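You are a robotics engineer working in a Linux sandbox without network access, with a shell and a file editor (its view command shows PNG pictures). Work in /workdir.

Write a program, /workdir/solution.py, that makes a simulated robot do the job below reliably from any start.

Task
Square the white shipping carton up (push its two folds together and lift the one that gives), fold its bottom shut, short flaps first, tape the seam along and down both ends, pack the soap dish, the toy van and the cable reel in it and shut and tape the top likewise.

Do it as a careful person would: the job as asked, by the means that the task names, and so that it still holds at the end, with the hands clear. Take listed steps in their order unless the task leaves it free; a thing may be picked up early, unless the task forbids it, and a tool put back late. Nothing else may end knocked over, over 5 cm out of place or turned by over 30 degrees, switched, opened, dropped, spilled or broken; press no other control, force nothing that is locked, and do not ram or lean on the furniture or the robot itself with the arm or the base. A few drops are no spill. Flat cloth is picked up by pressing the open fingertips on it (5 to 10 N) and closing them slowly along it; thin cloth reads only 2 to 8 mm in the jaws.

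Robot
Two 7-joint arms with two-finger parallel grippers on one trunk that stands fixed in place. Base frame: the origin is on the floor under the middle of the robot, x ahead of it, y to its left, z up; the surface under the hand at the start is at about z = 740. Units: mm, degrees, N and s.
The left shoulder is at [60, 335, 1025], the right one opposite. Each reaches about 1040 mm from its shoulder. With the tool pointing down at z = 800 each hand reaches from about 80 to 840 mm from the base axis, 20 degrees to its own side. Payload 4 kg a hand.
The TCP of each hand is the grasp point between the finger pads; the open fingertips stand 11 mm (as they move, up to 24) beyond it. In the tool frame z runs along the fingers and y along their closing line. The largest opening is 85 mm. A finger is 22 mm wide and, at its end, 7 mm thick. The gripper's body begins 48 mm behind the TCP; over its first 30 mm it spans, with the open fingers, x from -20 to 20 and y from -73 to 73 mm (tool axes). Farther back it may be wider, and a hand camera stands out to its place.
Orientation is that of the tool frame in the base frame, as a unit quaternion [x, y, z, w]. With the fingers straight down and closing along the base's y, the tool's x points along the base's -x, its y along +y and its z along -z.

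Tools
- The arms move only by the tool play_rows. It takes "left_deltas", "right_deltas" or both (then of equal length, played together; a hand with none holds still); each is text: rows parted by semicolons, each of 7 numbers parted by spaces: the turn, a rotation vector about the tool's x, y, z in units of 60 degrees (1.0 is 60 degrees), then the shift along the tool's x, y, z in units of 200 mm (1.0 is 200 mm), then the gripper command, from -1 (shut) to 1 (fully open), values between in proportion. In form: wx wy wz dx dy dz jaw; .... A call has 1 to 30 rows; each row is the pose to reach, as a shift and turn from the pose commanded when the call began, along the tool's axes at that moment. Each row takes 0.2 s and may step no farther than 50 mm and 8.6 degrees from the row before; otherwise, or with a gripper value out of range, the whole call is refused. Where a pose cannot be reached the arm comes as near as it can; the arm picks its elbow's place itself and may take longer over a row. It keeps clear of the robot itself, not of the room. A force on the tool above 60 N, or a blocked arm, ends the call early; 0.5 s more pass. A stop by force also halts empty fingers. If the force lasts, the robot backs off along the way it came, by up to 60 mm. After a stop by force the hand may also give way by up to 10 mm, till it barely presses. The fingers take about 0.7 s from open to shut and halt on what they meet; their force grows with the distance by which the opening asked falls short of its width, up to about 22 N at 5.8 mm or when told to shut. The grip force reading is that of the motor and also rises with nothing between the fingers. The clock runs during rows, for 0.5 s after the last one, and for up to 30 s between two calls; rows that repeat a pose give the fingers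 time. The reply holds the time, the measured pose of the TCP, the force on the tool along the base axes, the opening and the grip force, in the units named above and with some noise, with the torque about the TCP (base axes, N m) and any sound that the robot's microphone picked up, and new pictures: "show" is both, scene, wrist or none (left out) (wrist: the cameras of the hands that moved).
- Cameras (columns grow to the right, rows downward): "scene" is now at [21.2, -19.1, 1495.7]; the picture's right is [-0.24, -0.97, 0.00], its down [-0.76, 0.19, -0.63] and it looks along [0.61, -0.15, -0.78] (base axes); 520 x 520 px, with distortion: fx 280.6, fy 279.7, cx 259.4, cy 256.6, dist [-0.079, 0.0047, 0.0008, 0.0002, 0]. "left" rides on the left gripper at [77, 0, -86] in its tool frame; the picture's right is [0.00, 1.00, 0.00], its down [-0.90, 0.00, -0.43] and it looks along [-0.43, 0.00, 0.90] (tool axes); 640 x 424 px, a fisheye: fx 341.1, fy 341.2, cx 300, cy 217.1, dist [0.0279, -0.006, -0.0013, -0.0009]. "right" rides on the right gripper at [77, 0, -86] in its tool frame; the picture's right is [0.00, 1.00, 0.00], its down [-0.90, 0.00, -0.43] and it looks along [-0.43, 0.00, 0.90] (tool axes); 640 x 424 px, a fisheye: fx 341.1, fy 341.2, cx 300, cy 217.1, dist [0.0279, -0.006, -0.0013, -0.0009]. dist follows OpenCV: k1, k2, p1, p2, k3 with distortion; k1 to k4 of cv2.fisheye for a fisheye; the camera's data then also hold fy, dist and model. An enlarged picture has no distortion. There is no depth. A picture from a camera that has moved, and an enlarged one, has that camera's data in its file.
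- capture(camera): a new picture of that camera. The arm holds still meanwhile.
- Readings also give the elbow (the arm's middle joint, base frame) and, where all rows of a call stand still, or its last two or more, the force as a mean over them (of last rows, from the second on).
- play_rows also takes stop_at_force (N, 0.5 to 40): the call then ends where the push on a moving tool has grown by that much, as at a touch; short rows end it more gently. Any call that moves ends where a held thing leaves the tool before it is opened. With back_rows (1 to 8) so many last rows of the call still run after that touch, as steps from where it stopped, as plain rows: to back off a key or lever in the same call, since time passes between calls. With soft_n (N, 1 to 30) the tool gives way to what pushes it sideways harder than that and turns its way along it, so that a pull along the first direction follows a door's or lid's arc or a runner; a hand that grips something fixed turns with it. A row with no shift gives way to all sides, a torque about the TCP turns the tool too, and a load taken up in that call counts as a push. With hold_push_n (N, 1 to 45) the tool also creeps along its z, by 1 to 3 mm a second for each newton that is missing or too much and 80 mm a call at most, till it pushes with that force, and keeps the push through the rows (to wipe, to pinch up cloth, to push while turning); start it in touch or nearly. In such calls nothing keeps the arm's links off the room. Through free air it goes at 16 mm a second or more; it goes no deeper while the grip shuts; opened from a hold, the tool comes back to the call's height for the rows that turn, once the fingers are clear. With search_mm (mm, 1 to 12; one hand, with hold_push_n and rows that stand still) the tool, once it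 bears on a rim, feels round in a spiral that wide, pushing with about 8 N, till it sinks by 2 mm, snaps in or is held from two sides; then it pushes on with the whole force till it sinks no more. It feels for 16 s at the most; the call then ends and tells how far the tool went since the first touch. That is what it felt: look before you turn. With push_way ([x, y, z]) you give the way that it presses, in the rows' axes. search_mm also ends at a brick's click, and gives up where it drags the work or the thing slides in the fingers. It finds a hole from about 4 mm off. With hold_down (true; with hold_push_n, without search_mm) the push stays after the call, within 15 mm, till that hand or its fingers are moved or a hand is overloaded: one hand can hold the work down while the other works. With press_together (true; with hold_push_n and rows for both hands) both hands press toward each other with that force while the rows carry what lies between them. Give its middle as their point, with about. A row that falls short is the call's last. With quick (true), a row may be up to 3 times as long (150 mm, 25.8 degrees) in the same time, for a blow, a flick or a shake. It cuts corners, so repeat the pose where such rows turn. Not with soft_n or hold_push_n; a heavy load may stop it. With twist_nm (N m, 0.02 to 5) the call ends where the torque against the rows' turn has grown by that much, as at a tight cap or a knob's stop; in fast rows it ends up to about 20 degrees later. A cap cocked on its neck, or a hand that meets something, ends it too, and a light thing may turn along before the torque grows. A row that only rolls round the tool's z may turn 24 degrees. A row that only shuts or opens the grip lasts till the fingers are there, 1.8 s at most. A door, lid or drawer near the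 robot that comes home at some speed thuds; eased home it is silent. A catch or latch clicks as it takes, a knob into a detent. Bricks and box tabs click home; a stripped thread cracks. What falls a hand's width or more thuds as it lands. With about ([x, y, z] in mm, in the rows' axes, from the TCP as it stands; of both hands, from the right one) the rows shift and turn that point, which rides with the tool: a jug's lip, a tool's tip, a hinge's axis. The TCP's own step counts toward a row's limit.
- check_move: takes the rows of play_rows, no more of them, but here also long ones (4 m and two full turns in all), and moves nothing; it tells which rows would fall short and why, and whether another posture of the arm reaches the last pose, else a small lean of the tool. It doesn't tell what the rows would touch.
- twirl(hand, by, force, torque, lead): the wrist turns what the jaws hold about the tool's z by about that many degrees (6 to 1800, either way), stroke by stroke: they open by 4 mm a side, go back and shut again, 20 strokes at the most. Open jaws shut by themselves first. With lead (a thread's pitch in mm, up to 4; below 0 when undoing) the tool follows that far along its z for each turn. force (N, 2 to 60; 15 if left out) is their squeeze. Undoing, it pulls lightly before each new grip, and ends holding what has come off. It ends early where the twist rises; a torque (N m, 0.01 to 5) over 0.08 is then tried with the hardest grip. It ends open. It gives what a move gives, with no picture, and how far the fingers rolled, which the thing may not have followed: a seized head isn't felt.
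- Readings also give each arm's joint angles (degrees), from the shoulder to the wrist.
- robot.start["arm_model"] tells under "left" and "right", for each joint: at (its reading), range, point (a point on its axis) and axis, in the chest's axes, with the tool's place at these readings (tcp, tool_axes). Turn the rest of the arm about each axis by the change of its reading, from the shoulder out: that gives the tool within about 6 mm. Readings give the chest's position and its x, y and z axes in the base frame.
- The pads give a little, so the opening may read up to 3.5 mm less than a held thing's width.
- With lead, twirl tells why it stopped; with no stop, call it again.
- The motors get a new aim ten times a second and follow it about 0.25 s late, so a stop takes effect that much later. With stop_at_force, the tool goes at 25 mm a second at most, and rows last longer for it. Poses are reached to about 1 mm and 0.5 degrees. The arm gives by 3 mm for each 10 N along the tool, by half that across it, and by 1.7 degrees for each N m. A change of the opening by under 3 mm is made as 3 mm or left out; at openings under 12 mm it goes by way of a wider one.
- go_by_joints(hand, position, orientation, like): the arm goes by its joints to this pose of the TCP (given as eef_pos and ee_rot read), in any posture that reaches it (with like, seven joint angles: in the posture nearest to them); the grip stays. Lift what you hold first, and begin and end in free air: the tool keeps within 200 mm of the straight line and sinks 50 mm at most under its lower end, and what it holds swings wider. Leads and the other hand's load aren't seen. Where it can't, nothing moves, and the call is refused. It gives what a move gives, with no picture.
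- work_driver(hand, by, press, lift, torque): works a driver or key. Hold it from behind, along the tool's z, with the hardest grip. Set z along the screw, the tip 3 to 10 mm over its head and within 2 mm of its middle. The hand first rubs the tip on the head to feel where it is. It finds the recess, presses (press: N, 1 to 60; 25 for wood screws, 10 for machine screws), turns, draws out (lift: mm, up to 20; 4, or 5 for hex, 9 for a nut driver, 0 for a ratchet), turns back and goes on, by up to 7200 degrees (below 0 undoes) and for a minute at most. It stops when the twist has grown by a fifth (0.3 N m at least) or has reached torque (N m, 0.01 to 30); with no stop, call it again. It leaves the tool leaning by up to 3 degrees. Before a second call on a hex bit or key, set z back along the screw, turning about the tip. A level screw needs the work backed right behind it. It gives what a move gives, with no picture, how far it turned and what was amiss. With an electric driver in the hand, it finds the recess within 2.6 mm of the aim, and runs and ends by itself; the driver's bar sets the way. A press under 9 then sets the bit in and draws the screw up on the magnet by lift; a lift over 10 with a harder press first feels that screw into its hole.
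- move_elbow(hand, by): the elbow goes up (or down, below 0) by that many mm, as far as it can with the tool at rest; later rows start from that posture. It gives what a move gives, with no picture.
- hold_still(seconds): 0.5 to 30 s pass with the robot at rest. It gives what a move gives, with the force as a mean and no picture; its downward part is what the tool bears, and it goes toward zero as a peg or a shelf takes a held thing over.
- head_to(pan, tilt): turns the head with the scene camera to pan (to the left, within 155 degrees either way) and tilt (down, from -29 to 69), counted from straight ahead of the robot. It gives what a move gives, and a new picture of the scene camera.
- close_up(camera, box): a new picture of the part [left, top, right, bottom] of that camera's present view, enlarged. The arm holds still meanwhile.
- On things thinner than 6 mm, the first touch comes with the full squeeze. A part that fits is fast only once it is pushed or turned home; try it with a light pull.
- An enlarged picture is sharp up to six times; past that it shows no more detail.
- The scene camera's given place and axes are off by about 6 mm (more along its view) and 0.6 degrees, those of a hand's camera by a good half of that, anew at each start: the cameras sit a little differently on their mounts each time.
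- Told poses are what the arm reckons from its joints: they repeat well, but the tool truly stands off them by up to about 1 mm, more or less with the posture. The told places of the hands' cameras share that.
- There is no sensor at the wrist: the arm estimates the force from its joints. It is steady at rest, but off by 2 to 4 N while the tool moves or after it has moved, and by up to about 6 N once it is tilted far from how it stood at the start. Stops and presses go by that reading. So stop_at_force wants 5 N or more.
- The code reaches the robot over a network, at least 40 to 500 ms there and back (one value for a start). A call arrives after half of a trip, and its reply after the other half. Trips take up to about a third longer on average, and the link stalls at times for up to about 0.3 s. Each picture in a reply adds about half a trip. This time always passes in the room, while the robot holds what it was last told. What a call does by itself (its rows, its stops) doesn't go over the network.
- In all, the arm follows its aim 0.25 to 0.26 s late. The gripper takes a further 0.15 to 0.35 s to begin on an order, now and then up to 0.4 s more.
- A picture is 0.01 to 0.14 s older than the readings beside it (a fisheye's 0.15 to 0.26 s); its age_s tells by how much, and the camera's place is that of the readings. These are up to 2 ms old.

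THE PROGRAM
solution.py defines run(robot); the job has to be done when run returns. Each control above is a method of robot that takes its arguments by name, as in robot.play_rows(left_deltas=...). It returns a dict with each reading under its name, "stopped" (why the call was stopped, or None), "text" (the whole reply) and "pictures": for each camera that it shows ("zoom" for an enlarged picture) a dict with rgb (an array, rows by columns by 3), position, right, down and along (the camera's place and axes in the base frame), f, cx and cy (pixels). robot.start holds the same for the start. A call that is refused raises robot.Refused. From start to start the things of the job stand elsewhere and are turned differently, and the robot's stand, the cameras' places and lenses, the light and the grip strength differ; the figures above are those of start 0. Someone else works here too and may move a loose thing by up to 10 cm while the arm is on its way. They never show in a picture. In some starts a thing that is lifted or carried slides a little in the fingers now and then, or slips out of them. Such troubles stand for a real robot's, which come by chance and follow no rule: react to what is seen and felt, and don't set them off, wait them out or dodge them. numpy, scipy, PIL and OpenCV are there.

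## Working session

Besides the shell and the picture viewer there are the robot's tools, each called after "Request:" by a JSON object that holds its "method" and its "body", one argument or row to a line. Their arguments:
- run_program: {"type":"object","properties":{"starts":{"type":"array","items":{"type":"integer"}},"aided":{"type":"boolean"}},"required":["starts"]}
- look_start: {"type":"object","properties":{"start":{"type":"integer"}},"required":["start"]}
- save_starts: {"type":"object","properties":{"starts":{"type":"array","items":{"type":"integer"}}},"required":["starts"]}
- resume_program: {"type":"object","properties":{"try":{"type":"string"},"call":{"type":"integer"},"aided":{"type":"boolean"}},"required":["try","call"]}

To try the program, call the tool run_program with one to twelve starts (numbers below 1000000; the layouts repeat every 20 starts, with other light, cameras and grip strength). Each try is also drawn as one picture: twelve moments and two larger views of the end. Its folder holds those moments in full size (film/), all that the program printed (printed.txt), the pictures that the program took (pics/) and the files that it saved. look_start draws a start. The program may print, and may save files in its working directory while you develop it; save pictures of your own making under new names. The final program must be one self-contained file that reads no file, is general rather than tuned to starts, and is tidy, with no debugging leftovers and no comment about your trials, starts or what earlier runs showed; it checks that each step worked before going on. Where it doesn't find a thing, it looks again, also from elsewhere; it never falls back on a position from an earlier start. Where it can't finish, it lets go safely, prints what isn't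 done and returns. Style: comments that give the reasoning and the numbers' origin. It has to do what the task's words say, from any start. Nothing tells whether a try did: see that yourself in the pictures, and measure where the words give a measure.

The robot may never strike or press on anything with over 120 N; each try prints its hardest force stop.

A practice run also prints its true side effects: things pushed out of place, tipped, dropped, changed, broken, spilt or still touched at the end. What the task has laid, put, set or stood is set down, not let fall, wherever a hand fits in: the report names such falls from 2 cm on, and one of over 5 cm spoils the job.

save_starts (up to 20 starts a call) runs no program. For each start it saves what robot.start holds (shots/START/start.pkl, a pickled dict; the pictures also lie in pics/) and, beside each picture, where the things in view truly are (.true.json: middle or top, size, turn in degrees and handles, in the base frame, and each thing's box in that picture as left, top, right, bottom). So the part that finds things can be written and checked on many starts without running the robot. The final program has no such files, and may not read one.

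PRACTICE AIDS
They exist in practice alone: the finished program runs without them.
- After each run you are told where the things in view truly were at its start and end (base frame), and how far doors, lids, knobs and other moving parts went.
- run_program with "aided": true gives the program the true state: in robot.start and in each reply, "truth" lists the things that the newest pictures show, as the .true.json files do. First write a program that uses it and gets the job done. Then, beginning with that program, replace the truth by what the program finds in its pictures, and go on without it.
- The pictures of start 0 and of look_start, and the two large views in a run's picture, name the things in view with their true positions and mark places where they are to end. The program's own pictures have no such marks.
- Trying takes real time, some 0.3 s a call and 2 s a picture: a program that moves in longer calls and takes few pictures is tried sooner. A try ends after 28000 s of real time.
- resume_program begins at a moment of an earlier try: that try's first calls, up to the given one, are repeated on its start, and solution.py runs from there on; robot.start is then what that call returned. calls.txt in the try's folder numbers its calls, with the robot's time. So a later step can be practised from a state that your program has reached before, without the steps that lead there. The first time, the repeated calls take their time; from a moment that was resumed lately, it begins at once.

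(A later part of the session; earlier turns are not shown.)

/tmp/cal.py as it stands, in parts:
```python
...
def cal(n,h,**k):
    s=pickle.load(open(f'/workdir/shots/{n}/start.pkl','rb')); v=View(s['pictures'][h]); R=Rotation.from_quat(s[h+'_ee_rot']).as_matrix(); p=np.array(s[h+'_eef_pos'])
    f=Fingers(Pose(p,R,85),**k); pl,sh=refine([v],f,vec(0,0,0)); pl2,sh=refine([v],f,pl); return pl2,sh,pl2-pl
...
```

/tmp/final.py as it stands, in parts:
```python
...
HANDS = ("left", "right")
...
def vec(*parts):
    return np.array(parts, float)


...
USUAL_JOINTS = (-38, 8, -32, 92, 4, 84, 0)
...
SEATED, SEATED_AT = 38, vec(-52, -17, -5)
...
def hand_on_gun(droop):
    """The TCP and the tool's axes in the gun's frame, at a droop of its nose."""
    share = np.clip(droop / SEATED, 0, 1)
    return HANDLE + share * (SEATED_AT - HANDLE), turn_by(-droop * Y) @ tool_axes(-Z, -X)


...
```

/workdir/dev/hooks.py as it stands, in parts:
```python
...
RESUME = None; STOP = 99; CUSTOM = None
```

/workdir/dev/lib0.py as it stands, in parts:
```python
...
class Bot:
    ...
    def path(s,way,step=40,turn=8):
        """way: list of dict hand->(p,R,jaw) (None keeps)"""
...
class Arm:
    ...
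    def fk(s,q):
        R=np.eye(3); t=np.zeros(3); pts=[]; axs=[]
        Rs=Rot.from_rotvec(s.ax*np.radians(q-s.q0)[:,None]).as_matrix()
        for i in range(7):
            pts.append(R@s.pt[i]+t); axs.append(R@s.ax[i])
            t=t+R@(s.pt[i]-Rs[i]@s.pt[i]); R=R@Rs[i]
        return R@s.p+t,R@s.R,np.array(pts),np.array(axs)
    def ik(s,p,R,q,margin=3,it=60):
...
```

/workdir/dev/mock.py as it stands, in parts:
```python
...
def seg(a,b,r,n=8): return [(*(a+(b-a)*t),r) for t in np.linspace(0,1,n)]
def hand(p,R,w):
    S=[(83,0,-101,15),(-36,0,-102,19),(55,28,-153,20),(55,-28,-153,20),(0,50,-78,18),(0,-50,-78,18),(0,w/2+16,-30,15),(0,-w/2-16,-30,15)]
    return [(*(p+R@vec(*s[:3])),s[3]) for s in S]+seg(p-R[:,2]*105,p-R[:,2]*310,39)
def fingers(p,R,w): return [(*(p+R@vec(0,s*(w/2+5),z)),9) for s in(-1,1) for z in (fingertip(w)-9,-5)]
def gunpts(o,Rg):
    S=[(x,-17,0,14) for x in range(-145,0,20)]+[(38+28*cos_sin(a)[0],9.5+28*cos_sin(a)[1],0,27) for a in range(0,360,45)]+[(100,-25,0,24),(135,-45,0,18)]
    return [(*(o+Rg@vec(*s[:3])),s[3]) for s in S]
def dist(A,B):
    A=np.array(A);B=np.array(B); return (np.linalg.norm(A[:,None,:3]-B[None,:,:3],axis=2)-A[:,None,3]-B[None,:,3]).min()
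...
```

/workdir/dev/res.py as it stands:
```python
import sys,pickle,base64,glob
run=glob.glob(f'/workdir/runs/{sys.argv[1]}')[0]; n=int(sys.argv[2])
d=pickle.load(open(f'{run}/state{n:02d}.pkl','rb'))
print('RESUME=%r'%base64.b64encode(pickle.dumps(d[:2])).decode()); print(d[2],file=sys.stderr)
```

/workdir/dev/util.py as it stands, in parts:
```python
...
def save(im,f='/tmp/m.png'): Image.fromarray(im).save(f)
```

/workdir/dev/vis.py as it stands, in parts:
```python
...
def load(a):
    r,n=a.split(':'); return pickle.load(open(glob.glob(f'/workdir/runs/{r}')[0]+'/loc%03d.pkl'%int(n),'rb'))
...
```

```bash
cd /workdir && f() { sed -E 's/ e\[[^]]*\]//g; s/ M\[[^]]*\]//g' | cut -c1-190; }; sed -n '/== 5/,/lay_strip/p' runs/042_start12/log.txt | grep -E "GUN|LOC.*gun|TEXT|TROUBLE|seat|fetch|grip|put_back" | f | sed -E "s/'handles.*model centre/ mc/"; python3 - <<'E'
import sys; sys.path.insert(0,'/workdir/dev')
from vis import *
d=load('042_start2:19'); print(d['truth']['blue tape gun']); print(load('042_start2:17')['truth']['blue tape gun'])
a=Image.fromarray(d['pics'][0]['rgb']).crop((0,140,260,400)).resize((848,848),Image.LANCZOS)
b=Image.fromarray(load('042_start2:20')['pics'][0]['rgb']); c=Image.fromarray(load('042_start2:17')['pics'][0]['rgb'])
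W=Image.new('RGB',(848+640,848)); W.paste(a,(0,0)); W.paste(b,(848,0)); W.paste(c,(848,424)); W.save('/tmp/m.png')
E
```

```text
  LOC 16 tape gun 1 guess [420 478 5] seen [413.5 469.4 5.6] 0.99 err [-3.5 -0.6 0.6]
84 t203 fetch | L p[375 449 817] F[-0.2 -0.3 0.4] w55 q[-15 26 8 125 -7 29 -158]
85 t206 fetch | L p[374 448 772] F[-0.4 -0.1 0.0] w55 q[-16 33 7 127 -10 20 -154]
86 t207 grip | L p[374 448 772] F[-0.2 -0.6 0.1] w22 q[-16 33 7 127 -10 20 -154]
88 t211 fetch | L p[375 448 922] F[0.5 0.0 -6.2] w22 q[-9 14 14 117 -4 51 -160]
  GUN {'centre': [407.0, 84.0, 1106.0], 'yaw': -75.0, 'tilt': 20,  mc [407.8 81.8 1121.9] [406.8 85.8 1147.0]
  LOC 17 tape gun 1 guess [0 0 20 0] seen [2.2 6.8 20.8 -32.6] 0.93
   TEXT 95 stopped in row 8 (right hand): the force on the tool changed by as much as was asked; the commanded pose now lies on the row's line, as far along as the tool got
95 t228 seat | R p[438 7 1103] F[-0.6 -2.7 2.9] w0 q[16 21 -12 78 -26 76 -97]
96 t229 seat | R p[448 -31 1158] F[-1.1 1.0 1.0] w0 q[12 20 -11 70 -26 87 -97]
  GUN {'centre': [406.0, 88.0, 1100.0], 'yaw': -75.0, 'tilt': 30,  mc [407.8 81.8 1121.9] [406.8 85.8 1147.0]
  LOC 18 tape gun 1 guess [0 0 20 0] seen [0.9 11.3 30.7 -32.1] 0.93
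103 t243 seat | R p[438 7 1103] F[0.4 -1.1 6.1] w0 q[18 21 -9 78 -27 76 -96]
104 t244 seat | R p[448 -31 1158] F[-0.3 0.2 2.0] w0 q[14 20 -8 70 -27 87 -96]
  GUN {'centre': [406.0, 88.0, 1100.0], 'yaw': -75.0, 'tilt': 30,  mc [407.8 81.8 1121.9] [406.8 85.8 1147.0]
  LOC 19 tape gun 1 guess [0 0 20 0] seen [1.0 11.3 30.7 -32.1] 0.93
112 t261 seat | R p[438 7 1103] F[0.7 -2.7 4.7] w0 q[7 23 -26 77 -20 74 -101]
113 t262 seat | R p[448 -31 1158] F[-0.4 0.2 1.5] w0 q[3 21 -25 69 -20 86 -101]
  GUN {'centre': [406.0, 88.0, 1100.0], 'yaw': -75.0, 'tilt': 30,  mc [407.8 81.8 1121.9] [406.8 85.8 1147.0]
  LOC 20 tape gun 1 guess [0 0 20 0] seen [0.6 11.2 30.9 -31.7] 0.93
!! TROUBLE 118 run:1507 attempt:1408 tape:1161 seat:1019 the tape gun does not settle in the hand
119 t270 grip | L p[379 120 1150] F[-0.2 -0.7 -4.0] w22 q[23 10 -13 77 2 93 -141]
124 t282 put_back | L p[378 449 790] F[-3.1 -1.7 42.7] w22 q[-14 30 10 127 -14 22 -151]
125 t284 grip | L p[377 449 790] F[-0.4 0.2 -0.3] w56 q[-14 30 10 128 -14 22 -150]
127 t287 put_back | L p[375 449 893] F[-0.5 -0.6 -1.7] w56 q[-6 16 18 120 -7 44 -157]
  LOC 22 tape gun 1 guess [413 469 6] seen [419.9 470.2 6.0] 1.00 err [-3.1 -0.8 1.0]
138 t313 fetch | L p[382 448 817] F[0.8 1.1 -0.5] w55 q[-21 27 -1 124 0 29 -166]
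139 t315 fetch | L p[382 449 772] F[-0.4 -1.5 -0.8] w55 q[-17 34 4 126 -7 21 -158]
140 t317 grip | L p[381 449 772] F[-1.0 -1.9 -0.9] w22 q[-18 34 4 126 -7 21 -158]
142 t321 fetch | L p[381 449 922] F[-0.2 -0.2 -5.4] w22 q[-11 14 12 116 -4 51 -161]
   TEXT 143 heard: thud / stopped in row 4 (left hand): the held thing left the tool; the commanded pose is now the measured one
!! TROUBLE 143 seat:1007 travel:520 go:1454 go:479 stopped in row 4 (left hand): the held thing left the tool; the commanded pose is now the measured one
144 t324 grip | L p[382 449 1059] F[-0.5 0.0 -1.2] w0 q[-8 5 13 99 -1 76 -164]
  LOC 24 tape gun 1 guess [420 470 6] seen [383.4 403.9 341.3] 0.98 err [1.4 6.9 360.3]
  LOC 25 tape gun 1 guess [383 404 341] seen [377.7 397.1 341.7] 1.00 err [-4.3 0.1 360.7]
162 t358 fetch | L p[334 393 817] F[-1.4 0.4 -0.2] w55 q[-25 23 -15 134 15 24 -164]
163 t360 fetch | L p[334 393 772] F[-0.5 -1.1 0.3] w55 q[-18 31 -6 137 14 13 -163]
164 t362 grip | L p[334 393 772] F[-0.9 -1.5 0.3] w22 q[-18 31 -6 137 14 13 -163]
166 t366 fetch | L p[334 394 923] F[-1.4 0.5 -6.9] w22 q[-19 7 -7 125 1 48 -150]
  GUN {'centre': [408.0, 83.0, 1145.0], 'yaw': -75.0, 'tilt': 1,  mc [407.8 81.8 1121.9] [406.8 85.8 1147.0]
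  LOC 26 tape gun 1 guess [0 0 20 0] seen [6.7 2.1 1.8 -6.7] 0.91
   TEXT 173 stopped in row 8 (right hand): the force on the tool changed by as much as was asked; the commanded pose now lies on the row's line, as far along as the tool got
173 t383 seat | R p[439 2 1113] F[-0.1 1.9 2.5] w0 q[12 21 -17 77 -24 77 -98]
174 t384 seat | R p[448 -31 1159] F[0.2 0.5 0.9] w0 q[9 20 -16 69 -24 87 -98]
  GUN {'centre': [409.0, 81.0, 1118.0], 'yaw': -75.0, 'tilt': 39,  mc [407.8 81.8 1121.9] [406.8 85.8 1147.0]
  LOC 27 tape gun 1 guess [0 0 20 0] seen [7.5 3.6 38.6 -10.2] 0.88
{'name': 'blue tape gun', 'centre': [356.0, 428.0, 767.0], 'size': [307.0, 125.0, 58.0], 'yaw': 68.0, 'tilt': 176, 'foot_top_z': [727.0, 808.0], 'handles': [[305.0, 349.0, 761.0]]}
{'name': 'blue tape gun', 'centre': [414.0, 535.0, 769.0], 'size': [307.0, 125.0, 58.0], 'yaw': 7.0, 'tilt': 0, 'foot_top_z': [740.0, 798.0], 'handles': [[323.0, 506.0, 769.0]]}
```

View /tmp/m.png

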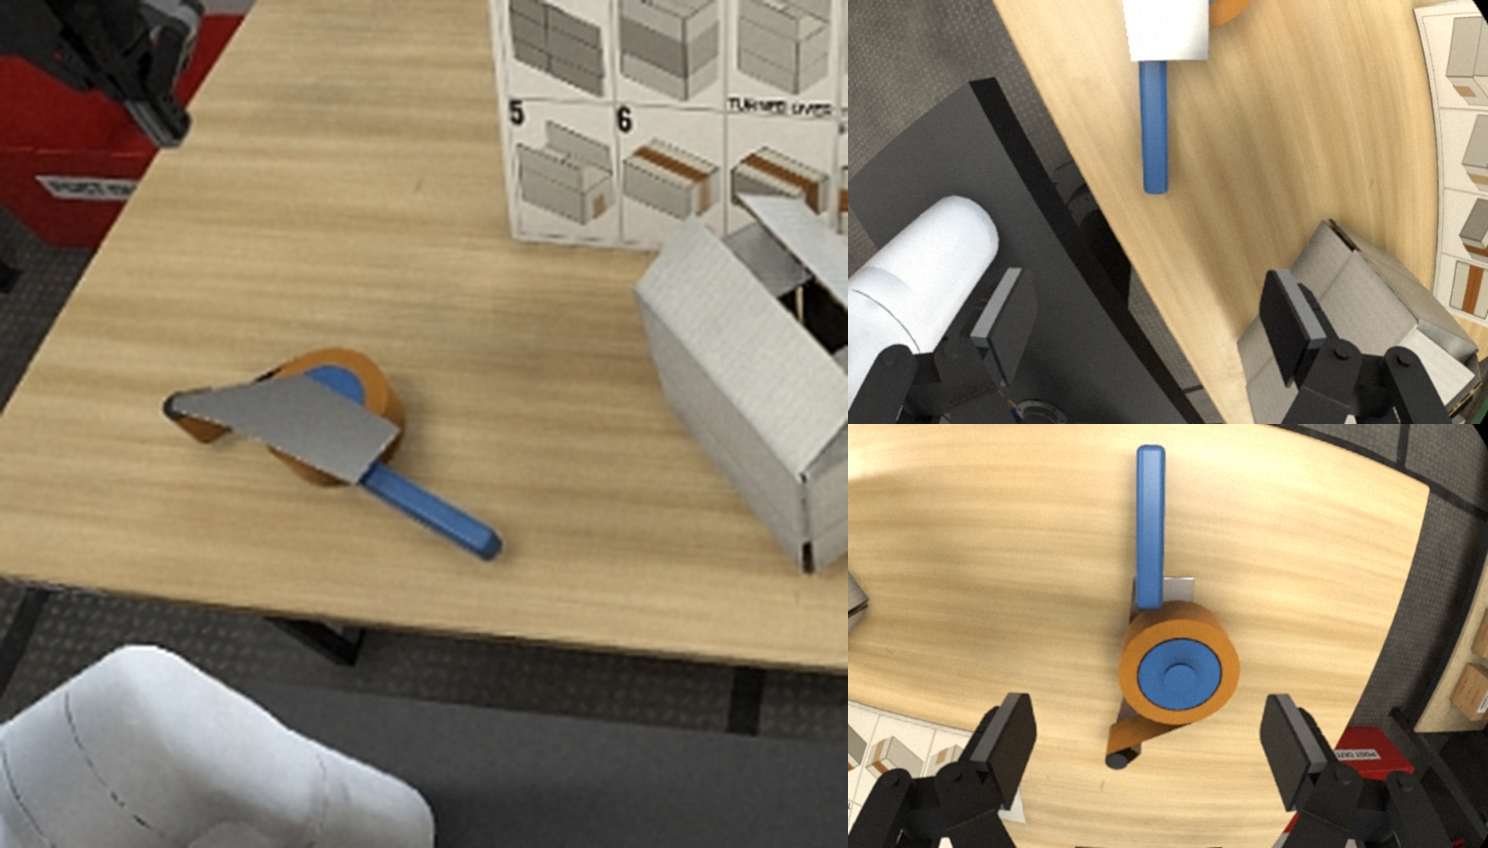

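```bash
cd /workdir
cat > /tmp/unw.py <<'E'
import sys,re,glob,pickle; sys.path.insert(0,'/workdir/dev'); sys.argv=['x']
import mock; from mock import *
s=pickle.load(open('/workdir/shots/0/start.pkl','rb')); arm={h:lib0.Arm(s,h) for h in HANDS}
def path(h,a,b,gun):
    a,b=vec(*a),vec(*b); lo=[];up=-1; xm=0; el=9999; own=999; head=999
    for t in np.linspace(0,1,25):
        p,R,pts,_=arm[h].fk(a+(b-a)*t); S=hand(p,R,22)+fingers(p,R,22)
        if gun:
            Rg=R@hand_on_gun(38)[1].T; G=gunpts(p-Rg@SEATED_AT,Rg); S+=G; own=min(own,dist(G,seg(pts[1],pts[3],48,10)+seg(pts[3],pts[5],44,8)))
        S=np.array(S); lo.append((S[:,2]-S[:,3]).min()); far=S[S[:,0]>600]; 
        if len(far): el=min(el,(far[:,2]-far[:,3]).min())
        up=max(up,R[2,2]); head=min(head,dist(S,[(20,0,1495,100)]))
    return 'low %.0f (from %.0f) lowest beyond x600 %.0f up %.2f own %.0f head %.0f'%(min(lo),lo[0],el,up,own,head)
ends=[[116,-46,85,91,6,49,19],[124,-73,64,99,52,56,-13],[-41,23,-37,97,130,-57,-110],[118,-27,116,103,-38,50,62],[119,-33,111,100,151,-46,-126],[-11,17,6,100,116,-69,-101],[-1,20,18,97,115,-74,-101]]
for e in ends:
    p,R,_,_=arm['left'].fk(vec(*e)); q,_=arm['left'].ik(p+Z*max(0,1170-p[2]),R,e)
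    print(e,q)
    for tgt in ([-18,4,8,79,0,96,-155],[-35,12,-40,75,10,95,160],[10,11,-30,76,6,94,-144]): print('    ',path('left',q,tgt,True))
for h,q in (('left',[39,36,101,84,111,-117,-176]),('left',[161,-12,175,84,140,-79,-175]),('left',[22,7,42,92,175,-83,175]),('right',[19,62,97,3,-96,117,-108]),('right',[-15,84,-122,108,73,117,175]),('left',[113,-7,126,92,6,84,12])):
    print(h,q,path(h,q,USUAL_JOINTS,False))
for h in HANDS: print(arm[h].fk(vec(*USUAL_JOINTS))[:2])
E
python3 /tmp/unw.py
```

```text
[116, -46, 85, 91, 6, 49, 19] [116. -46.  85.  91.   6.  49.  19.]
     low 974 (from 974) lowest beyond x600 1243 up -0.55 own 184 head 351
     low 974 (from 974) lowest beyond x600 1051 up -0.54 own 185 head 247
     low 974 (from 974) lowest beyond x600 1243 up -0.54 own 189 head 166
[124, -73, 64, 99, 52, 56, -13] [125. -68.  60.  91.  48.  62. -13.]
     low 971 (from 971) lowest beyond x600 9999 up -0.54 own 184 head 304
     low 971 (from 971) lowest beyond x600 1093 up -0.50 own 185 head 173
     low 971 (from 971) lowest beyond x600 9999 up -0.51 own 189 head 111
[-41, 23, -37, 97, 130, -57, -110] [ -41.   20.  -36.   90.  132.  -64. -118.]
     low 970 (from 970) lowest beyond x600 1023 up -0.13 own 184 head 444
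     low 970 (from 970) lowest beyond x600 992 up -0.11 own 185 head 406
     low 970 (from 970) lowest beyond x600 1027 up -0.12 own 189 head 238
[118, -27, 116, 103, -38, 50, 62] [116. -22. 115.  95. -38.  59.  55.]
     low 971 (from 971) lowest beyond x600 9999 up -0.56 own 184 head 398
     low 971 (from 971) lowest beyond x600 1041 up -0.56 own 185 head 322
     low 971 (from 971) lowest beyond x600 9999 up -0.56 own 189 head 223
[119, -33, 111, 100, 151, -46, -126] [ 118.  -28.  110.   92.  150.  -55. -132.]
     low 971 (from 971) lowest beyond x600 1084 up 0.13 own 184 head 388
     low 971 (from 971) lowest beyond x600 1027 up 0.21 own 185 head 308
     low 971 (from 971) lowest beyond x600 1097 up 0.19 own 189 head 209
[-11, 17, 6, 100, 116, -69, -101] [ -10.   14.    7.   93.  119.  -74. -110.]
     low 970 (from 970) lowest beyond x600 1023 up -0.09 own 184 head 444
     low 970 (from 970) lowest beyond x600 987 up -0.11 own 185 head 406
     low 970 (from 970) lowest beyond x600 1020 up -0.11 own 189 head 238
[-1, 20, 18, 97, 115, -74, -101] [  -0.   17.   19.   89.  118.  -79. -112.]
     low 971 (from 971) lowest beyond x600 1024 up -0.06 own 184 head 444
     low 971 (from 971) lowest beyond x600 986 up -0.09 own 185 head 406
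     low 971 (from 971) lowest beyond x600 1020 up -0.08 own 189 head 238
left [39, 36, 101, 84, 111, -117, -176] low 1055 (from 1135) lowest beyond x600 1098 up -0.15 own 999 head 423
left [161, -12, 175, 84, 140, -79, -175] low 1062 (from 1139) lowest beyond x600 1218 up 0.08 own 999 head 383
left [22, 7, 42, 92, 175, -83, 175] low 1061 (from 1069) lowest beyond x600 1142 up -0.16 own 999 head 423
right [19, 62, 97, 3, -96, 117, -108] low 1027 (from 1027) lowest beyond x600 1027 up -0.89 own 999 head 423
right [-15, 84, -122, 108, 73, 117, 175] low 894 (from 894) lowest beyond x600 9999 up -0.88 own 999 head 367
left [113, -7, 126, 92, 6, 84, 12] low 1062 (from 1077) lowest beyond x600 9999 up -0.99 own 999 head 386
(array([ 395.,  389., 1085.]), array([[ 1.,  0., -0.],
       [ 0., -1., -0.],
       [-0.,  0., -1.]]))
(array([ 395., -390., 1085.]), array([[ 1., -0., -0.],
       [-0., -1.,  0.],
       [-0., -0., -1.]]))
```

```bash
cd /workdir && sed -i 's/1170-p\[2\]/1230-p[2]/; s/for tgt in (.*): print/for tgt in (USUAL_JOINTS,(-38,6,-32,82,4,95,0)): print/; s/^for h,q in/for h,q in () and/' /tmp/unw.py && python3 /tmp/unw.py | head -21; f() { cut -c1-260; }; for s in 5 11; do grep -B8 -m1 "TROUBLE.*lie flat" runs/042_start$s/log.txt | sed -E 's/ q\[[^]]*\]//g; s/ M\[[^]]*\]//g' | f; grep -B30 -m1 "TROUBLE.*lie flat" runs/042_start$s/log.txt | grep "done" | tail -1; grep -A9 -m1 "TROUBLE.*lie flat" runs/042_start$s/log.txt | grep LOC; done
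```

```text
[116, -46, 85, 91, 6, 49, 19] [117. -43.  83.  82.   4.  57.  17.]
     low 963 (from 1031) lowest beyond x600 1300 up -0.55 own 131 head 270
     low 1027 (from 1031) lowest beyond x600 1300 up -0.54 own 120 head 267
[124, -73, 64, 99, 52, 56, -13] [127. -63.  57.  83.  44.  68. -12.]
     low 963 (from 1031) lowest beyond x600 9999 up -0.51 own 131 head 193
     low 1027 (from 1031) lowest beyond x600 9999 up -0.51 own 120 head 195
[-41, 23, -37, 97, 130, -57, -110] [ -40.   18.  -36.   81.  134.  -71. -127.]
     low 943 (from 1030) lowest beyond x600 1010 up -0.06 own 131 head 423
     low 1002 (from 1030) lowest beyond x600 1089 up -0.01 own 120 head 405
[118, -27, 116, 103, -38, 50, 62] [116. -19. 115.  86. -37.  67.  48.]
     low 963 (from 1031) lowest beyond x600 9999 up -0.56 own 131 head 351
     low 1024 (from 1031) lowest beyond x600 9999 up -0.56 own 120 head 346
[119, -33, 111, 100, 151, -46, -126] [ 118.  -25.  110.   83.  151.  -64. -138.]
     low 957 (from 1031) lowest beyond x600 1139 up 0.19 own 131 head 333
     low 1020 (from 1031) lowest beyond x600 1149 up 0.26 own 120 head 328
[-11, 17, 6, 100, 116, -69, -101] [ -10.   12.    7.   84.  122.  -79. -120.]
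     low 941 (from 1030) lowest beyond x600 1011 up -0.05 own 131 head 423
     low 1000 (from 1030) lowest beyond x600 1084 up 0.00 own 120 head 405
[-1, 20, 18, 97, 115, -74, -101] [  -0.   15.   19.   79.  120.  -85. -121.]
     low 941 (from 1031) lowest beyond x600 1017 up -0.02 own 131 head 423
     low 1000 (from 1031) lowest beyond x600 1074 up 0.03 own 120 head 405
68 t180 bring_to | L p[525 182 966] e[-0.4 -0.2 0.2] F[0.8 0.2 -1.6] w0 | R p[314 -22 966] e[-0.4 -0.4 0.3] F[1.3 0.3 -1.4] w0
69 t184 travel | L p[309 196 1076] e[-0.0 0.4 0.1] F[-0.6 -0.2 -0.3] w0 | R p[530 -34 1075] e[-0.6 0.2 -0.4] F[1.5 0.2 -0.9] w0
  LOC 15 Box 121.5 90 0 2 guess [420 80 44] seen [420.0 85.3 43.6] 0.59 err [-0.6 6.7 -0.4]
73 t189 fold_long_flaps | L p[368 134 985] e[-2.2 2.6 -1.1] F[-5.1 4.2 -1.2] w0 | R p[472 25 986] e[3.2 -4.1 -0.1] F[5.8 -6.5 -1.1] w0
74 t190 fold_long_flaps | L p[371 131 984] e[-2.3 2.6 -0.7] F[-5.6 5.1 -0.6] w0 | R p[469 28 984] e[3.5 -4.1 -0.3] F[5.8 -6.9 -1.7] w0
75 t191 fold_long_flaps | L p[375 127 982] e[-1.9 2.5 -0.3] F[-4.8 5.1 0.1] w0 | R p[466 33 982] e[3.6 -2.9 0.1] F[5.1 -5.7 -1.2] w0
76 t194 fold_long_flaps | L p[398 103 940] e[1.1 -0.8 2.5] F[1.1 -0.2 4.2] w0 | R p[443 58 945] e[-0.4 1.4 8.1] F[1.0 -1.1 10.6] w0
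78 t208 fold_long_flaps | L p[359 144 1004] e[0.2 0.0 -0.2] F[1.1 0.1 1.2] w0 | R p[481 17 1003] e[-0.0 0.2 -0.0] F[-0.1 0.1 -1.2] w0
!! TROUBLE 78 run:1507 attempt:1408 shut_long_flaps:879 fold_long_flaps:873 the long flaps did not both lie flat
-- done 3 call 61 t160 lbf=89 lw=89 rbf=90 err[-1 -1 0]
  LOC 16 Box 121.5 90 50 2 guess [420 80 44] seen [405.6 91.4 44.4] 0.79 err [-5.1 1.7 -0.6]
69 t180 bring_to | L p[518 159 966] e[-0.7 0.9 0.6] F[0.7 1.3 -2.0] w0 | R p[300 -38 966] e[-1.1 0.1 -0.0] F[0.7 -3.2 -1.7] w0
70 t184 travel | L p[302 181 1076] e[-0.2 1.6 0.1] F[1.4 1.0 -1.3] w0 | R p[516 -57 1074] e[-0.5 0.6 -1.5] F[-2.1 -2.2 -0.4] w0
  LOC 15 Box 121.5 90 0 2 guess [410 60 42] seen [408.0 60.6 41.4] 0.64 err [-1.4 2.0 -1.6]
74 t189 fold_long_flaps | L p[359 117 986] e[-2.5 3.9 -0.4] F[-4.4 6.1 -1.5] w0 | R p[460 4 985] e[2.7 -4.1 -1.0] F[5.6 -7.9 0.7] w0
75 t190 fold_long_flaps | L p[362 114 984] e[-2.6 4.0 -0.5] F[-4.3 6.3 -1.5] w0 | R p[457 7 983] e[3.0 -4.2 -1.2] F[5.9 -8.4 0.1] w0
76 t192 fold_long_flaps | L p[367 109 982] e[-1.6 3.0 -0.1] F[-2.6 5.1 -0.4] w0 | R p[453 11 981] e[2.0 -3.5 -0.6] F[3.4 -8.0 -0.4] w0
77 t194 fold_long_flaps | L p[388 85 940] e[-0.0 0.5 2.5] F[1.7 1.1 3.4] w0 | R p[432 37 946] e[-0.7 1.3 9.3] F[-1.9 -3.4 16.6] w0
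79 t209 fold_long_flaps | L p[350 127 1004] e[-0.5 0.8 0.3] F[1.3 -0.3 -0.8] w0 | R p[468 -5 1002] e[-0.8 0.2 -1.9] F[-1.0 0.0 -0.5] w0
!! TROUBLE 79 run:1507 attempt:1408 shut_long_flaps:879 fold_long_flaps:873 the long flaps did not both lie flat
-- done 3 call 62 t161 lbf=87 lw=89 rbf=97 err[-1 -5 0]
  LOC 16 Box 121.5 90 50 2 guess [410 60 42] seen [396.6 74.3 41.3] 0.72 err [-1.9 1.5 -0.7]
```

```bash
cd /workdir; wc -l src/*.py; cat src/a_geom.py src/b_things.py
```

```text
   73 src/a_geom.py
  109 src/b_things.py
  155 src/c_vision.py
  212 src/d_motion.py
   60 src/e_scene.py
  301 src/f_carton.py
  259 src/g_tape.py
  162 src/h_pack.py
   93 src/i_job.py
 1424 total
"""Square up a flat carton, shut and tape its bottom, pack it, shut and tape its top.

Units are mm, degrees, N and s, in the base frame. A thing's place on the table is
(x, y, heading). The carton is headed along its seams, toward the left hand's end.
"""
import re
from collections import namedtuple
from contextlib import suppress
from functools import partial

import cv2
import numpy as np
from scipy.spatial.transform import Rotation

X, Y, Z = np.eye(3)
HANDS = ("left", "right")
TABLE = 740.0       # nominal height; where a millimetre counts it is felt for


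class Trouble(Exception):
    """A step did not work."""


class OutOfReach(Trouble):
    """An arm fell short of a pose."""


# ---------------------------------------------------------------- geometry

def vec(*parts):
    return np.array(parts, float)


def unit(v):
    return v / np.linalg.norm(v, axis=-1, keepdims=True)


def cos_sin(degrees):
    return np.cos(np.radians(degrees)), np.sin(np.radians(degrees))


def wrap(degrees, period=360):
    return (degrees + period / 2) % period - period / 2


def heading(degrees):
    return vec(*cos_sin(degrees), 0)


def heading_of(v):
    return np.degrees(np.arctan2(v[1], v[0]))


def turn_by(rotation_vector):
    return Rotation.from_rotvec(np.radians(rotation_vector)).as_matrix()


def turn_of(matrix):
    return np.degrees(Rotation.from_matrix(matrix).as_rotvec())


def tool_axes(z, x):
    """Tool frame with the fingers along z and the camera's side toward x."""
    z = unit(z)
    x = unit(x - z * (x @ z))
    return np.column_stack([x, np.cross(z, x), z])


def table_frame(place):
    """Origin on the table, the heading, and the direction to its left."""
    return vec(place[0], place[1], TABLE), heading(place[2]), heading(place[2] + 90)


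# ---------------------------------------------------------------- the things

def block(xs, ys, zs):
    return np.array([(x, y, z) for x in xs for y in ys for z in zs], float)


def drum(x, y, radius, zs):
    return np.array([vec(x, y, z) + radius * heading(a) for a in range(0, 360, 30) for z in zs])


class Thing:
    """A coloured shape: convex solids in a frame that stands on the table."""

    spacing = 14        # between the outline's probes
    enough = 0.45       # share of the outline that has to lie on an edge

    def __init__(self, name, colour, shape, turns=range(-24, 25, 6)):
        self.name, self.colour, self.shape = name, colour, shape
        self.turns = turns

    def variants(self, guess):
        """The places at a guessed spot that a search begins with."""
        return [vec(*guess[:2], guess[2] + turn, *guess[3:]) for turn in self.turns]

    def solids(self, place):
        origin, along, across = table_frame(place)
        return [origin + solid @ [along, across, Z] for solid in self.shape]


# The carton measures 200 x 140 x 100, in 4 mm card, with 70 mm flaps. From its centre:
END, SIDE = 102.0, 72.0                 # the middle of an end wall and of a long wall
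CARD = 1.5                              # from there to the card's face
SHORT_HINGE, LONG_HINGE = 47.5, 51.5    # the creases of the short and of the long flaps
FLAP = 70.0
SHUT, OPEN = LONG_HINGE + 2, LONG_HINGE + FLAP      # a shut end, the rim of an open one


class Tube(Thing):
    """The carton before it is square: it lies on a long wall, with its flaps out.

    Its place is that of this wall, headed along it toward the left fold. The place's
    fourth number is the angle in that fold: 2 when flat, 90 when square.
    """

    spacing = 25
    centre = SIDE + CARD

    def __init__(self):
        super().__init__("carton", "white", None)

    def variants(self, guess):
        return [vec(*guess[:2], guess[2] + turn, angle)
                for turn in self.turns for angle in (2, 25, 45, 65, 80, 90)]

    def solids(self, place):
        c, s = cos_sin(place[3])
        rise = vec(-2 * SIDE * c, 0, 2 * SIDE * s)
        wall = block((-100, END), (-OPEN, OPEN), (1, 4))
        self.shape = [np.vstack([wall, wall + rise])]
        return super().solids(place)


class Lying(Thing):
    """The square carton on a long wall. Its bottom end, open or shut, faces the robot."""

    spacing = 25
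    centre = SIDE + CARD    # above the table

    def __init__(self, bottom):
        super().__init__("carton", "white", [
            block((-END - CARD, END + CARD), (-OPEN, bottom), (0, 2 * self.centre))])


class Box(Thing):
    """The standing carton: the height of its centre, and how far the short and the
    long flaps of its upper end are folded in (0 is upright, 90 shut)."""

    spacing = 20
    enough = 0.3        # from close by, much of it shows against the white leaflet

    def __init__(self, centre, short, long):
        self.centre, self.short, self.long = centre, short, long
        shape = [block((-END - CARD, END + CARD), (-SIDE - CARD, SIDE + CARD),
                       (0, centre + LONG_HINGE))]
        for out, span, half, hinge, angle in ((X, Y * SIDE, END, SHORT_HINGE, short),
                                              (Y, X * END, SIDE, LONG_HINGE, long)):
            c, s = cos_sin(angle)
            shape += [np.array([side * out * (half - r * s) + Z * (centre + hinge + r * c) + corner
                                for r in (0, FLAP) for corner in (-span, span)])
                      for side in (-1, 1) if angle < 90]
        super().__init__("carton", "white", shape)


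# The gun lies on its side. Its frame is at the middle of its bounding box, 29 mm up,
# with x from the handle to the roller. Its handle and the roll's hub are blue.
GUN_HALF = 29
GUN = Thing("tape gun", "blue", [block((-153, -26), (-27, -7), (17, 41)),
                                 drum(38, 9.5, 37, (52, 54))], range(0, 360, 8))

# The goods lie on a board, and are headed along their length.
BOARD = 9
DISH = Thing("soap dish", "teal", [block((-44, 44), (-26, 26), (BOARD + 2, BOARD + 22))],
             range(0, 180, 15))
VAN = Thing("toy van", "red", [np.vstack([block((-38, 38), (-16, 16), (BOARD + 6, BOARD + 22)),
                                          block((-30, 30), (-16, 16), (BOARD + 36,))])],
            range(0, 180, 15))
REEL = Thing("cable reel", "yellow", [drum(0, 0, 24.5, (BOARD, BOARD + 30))], (0,))
```

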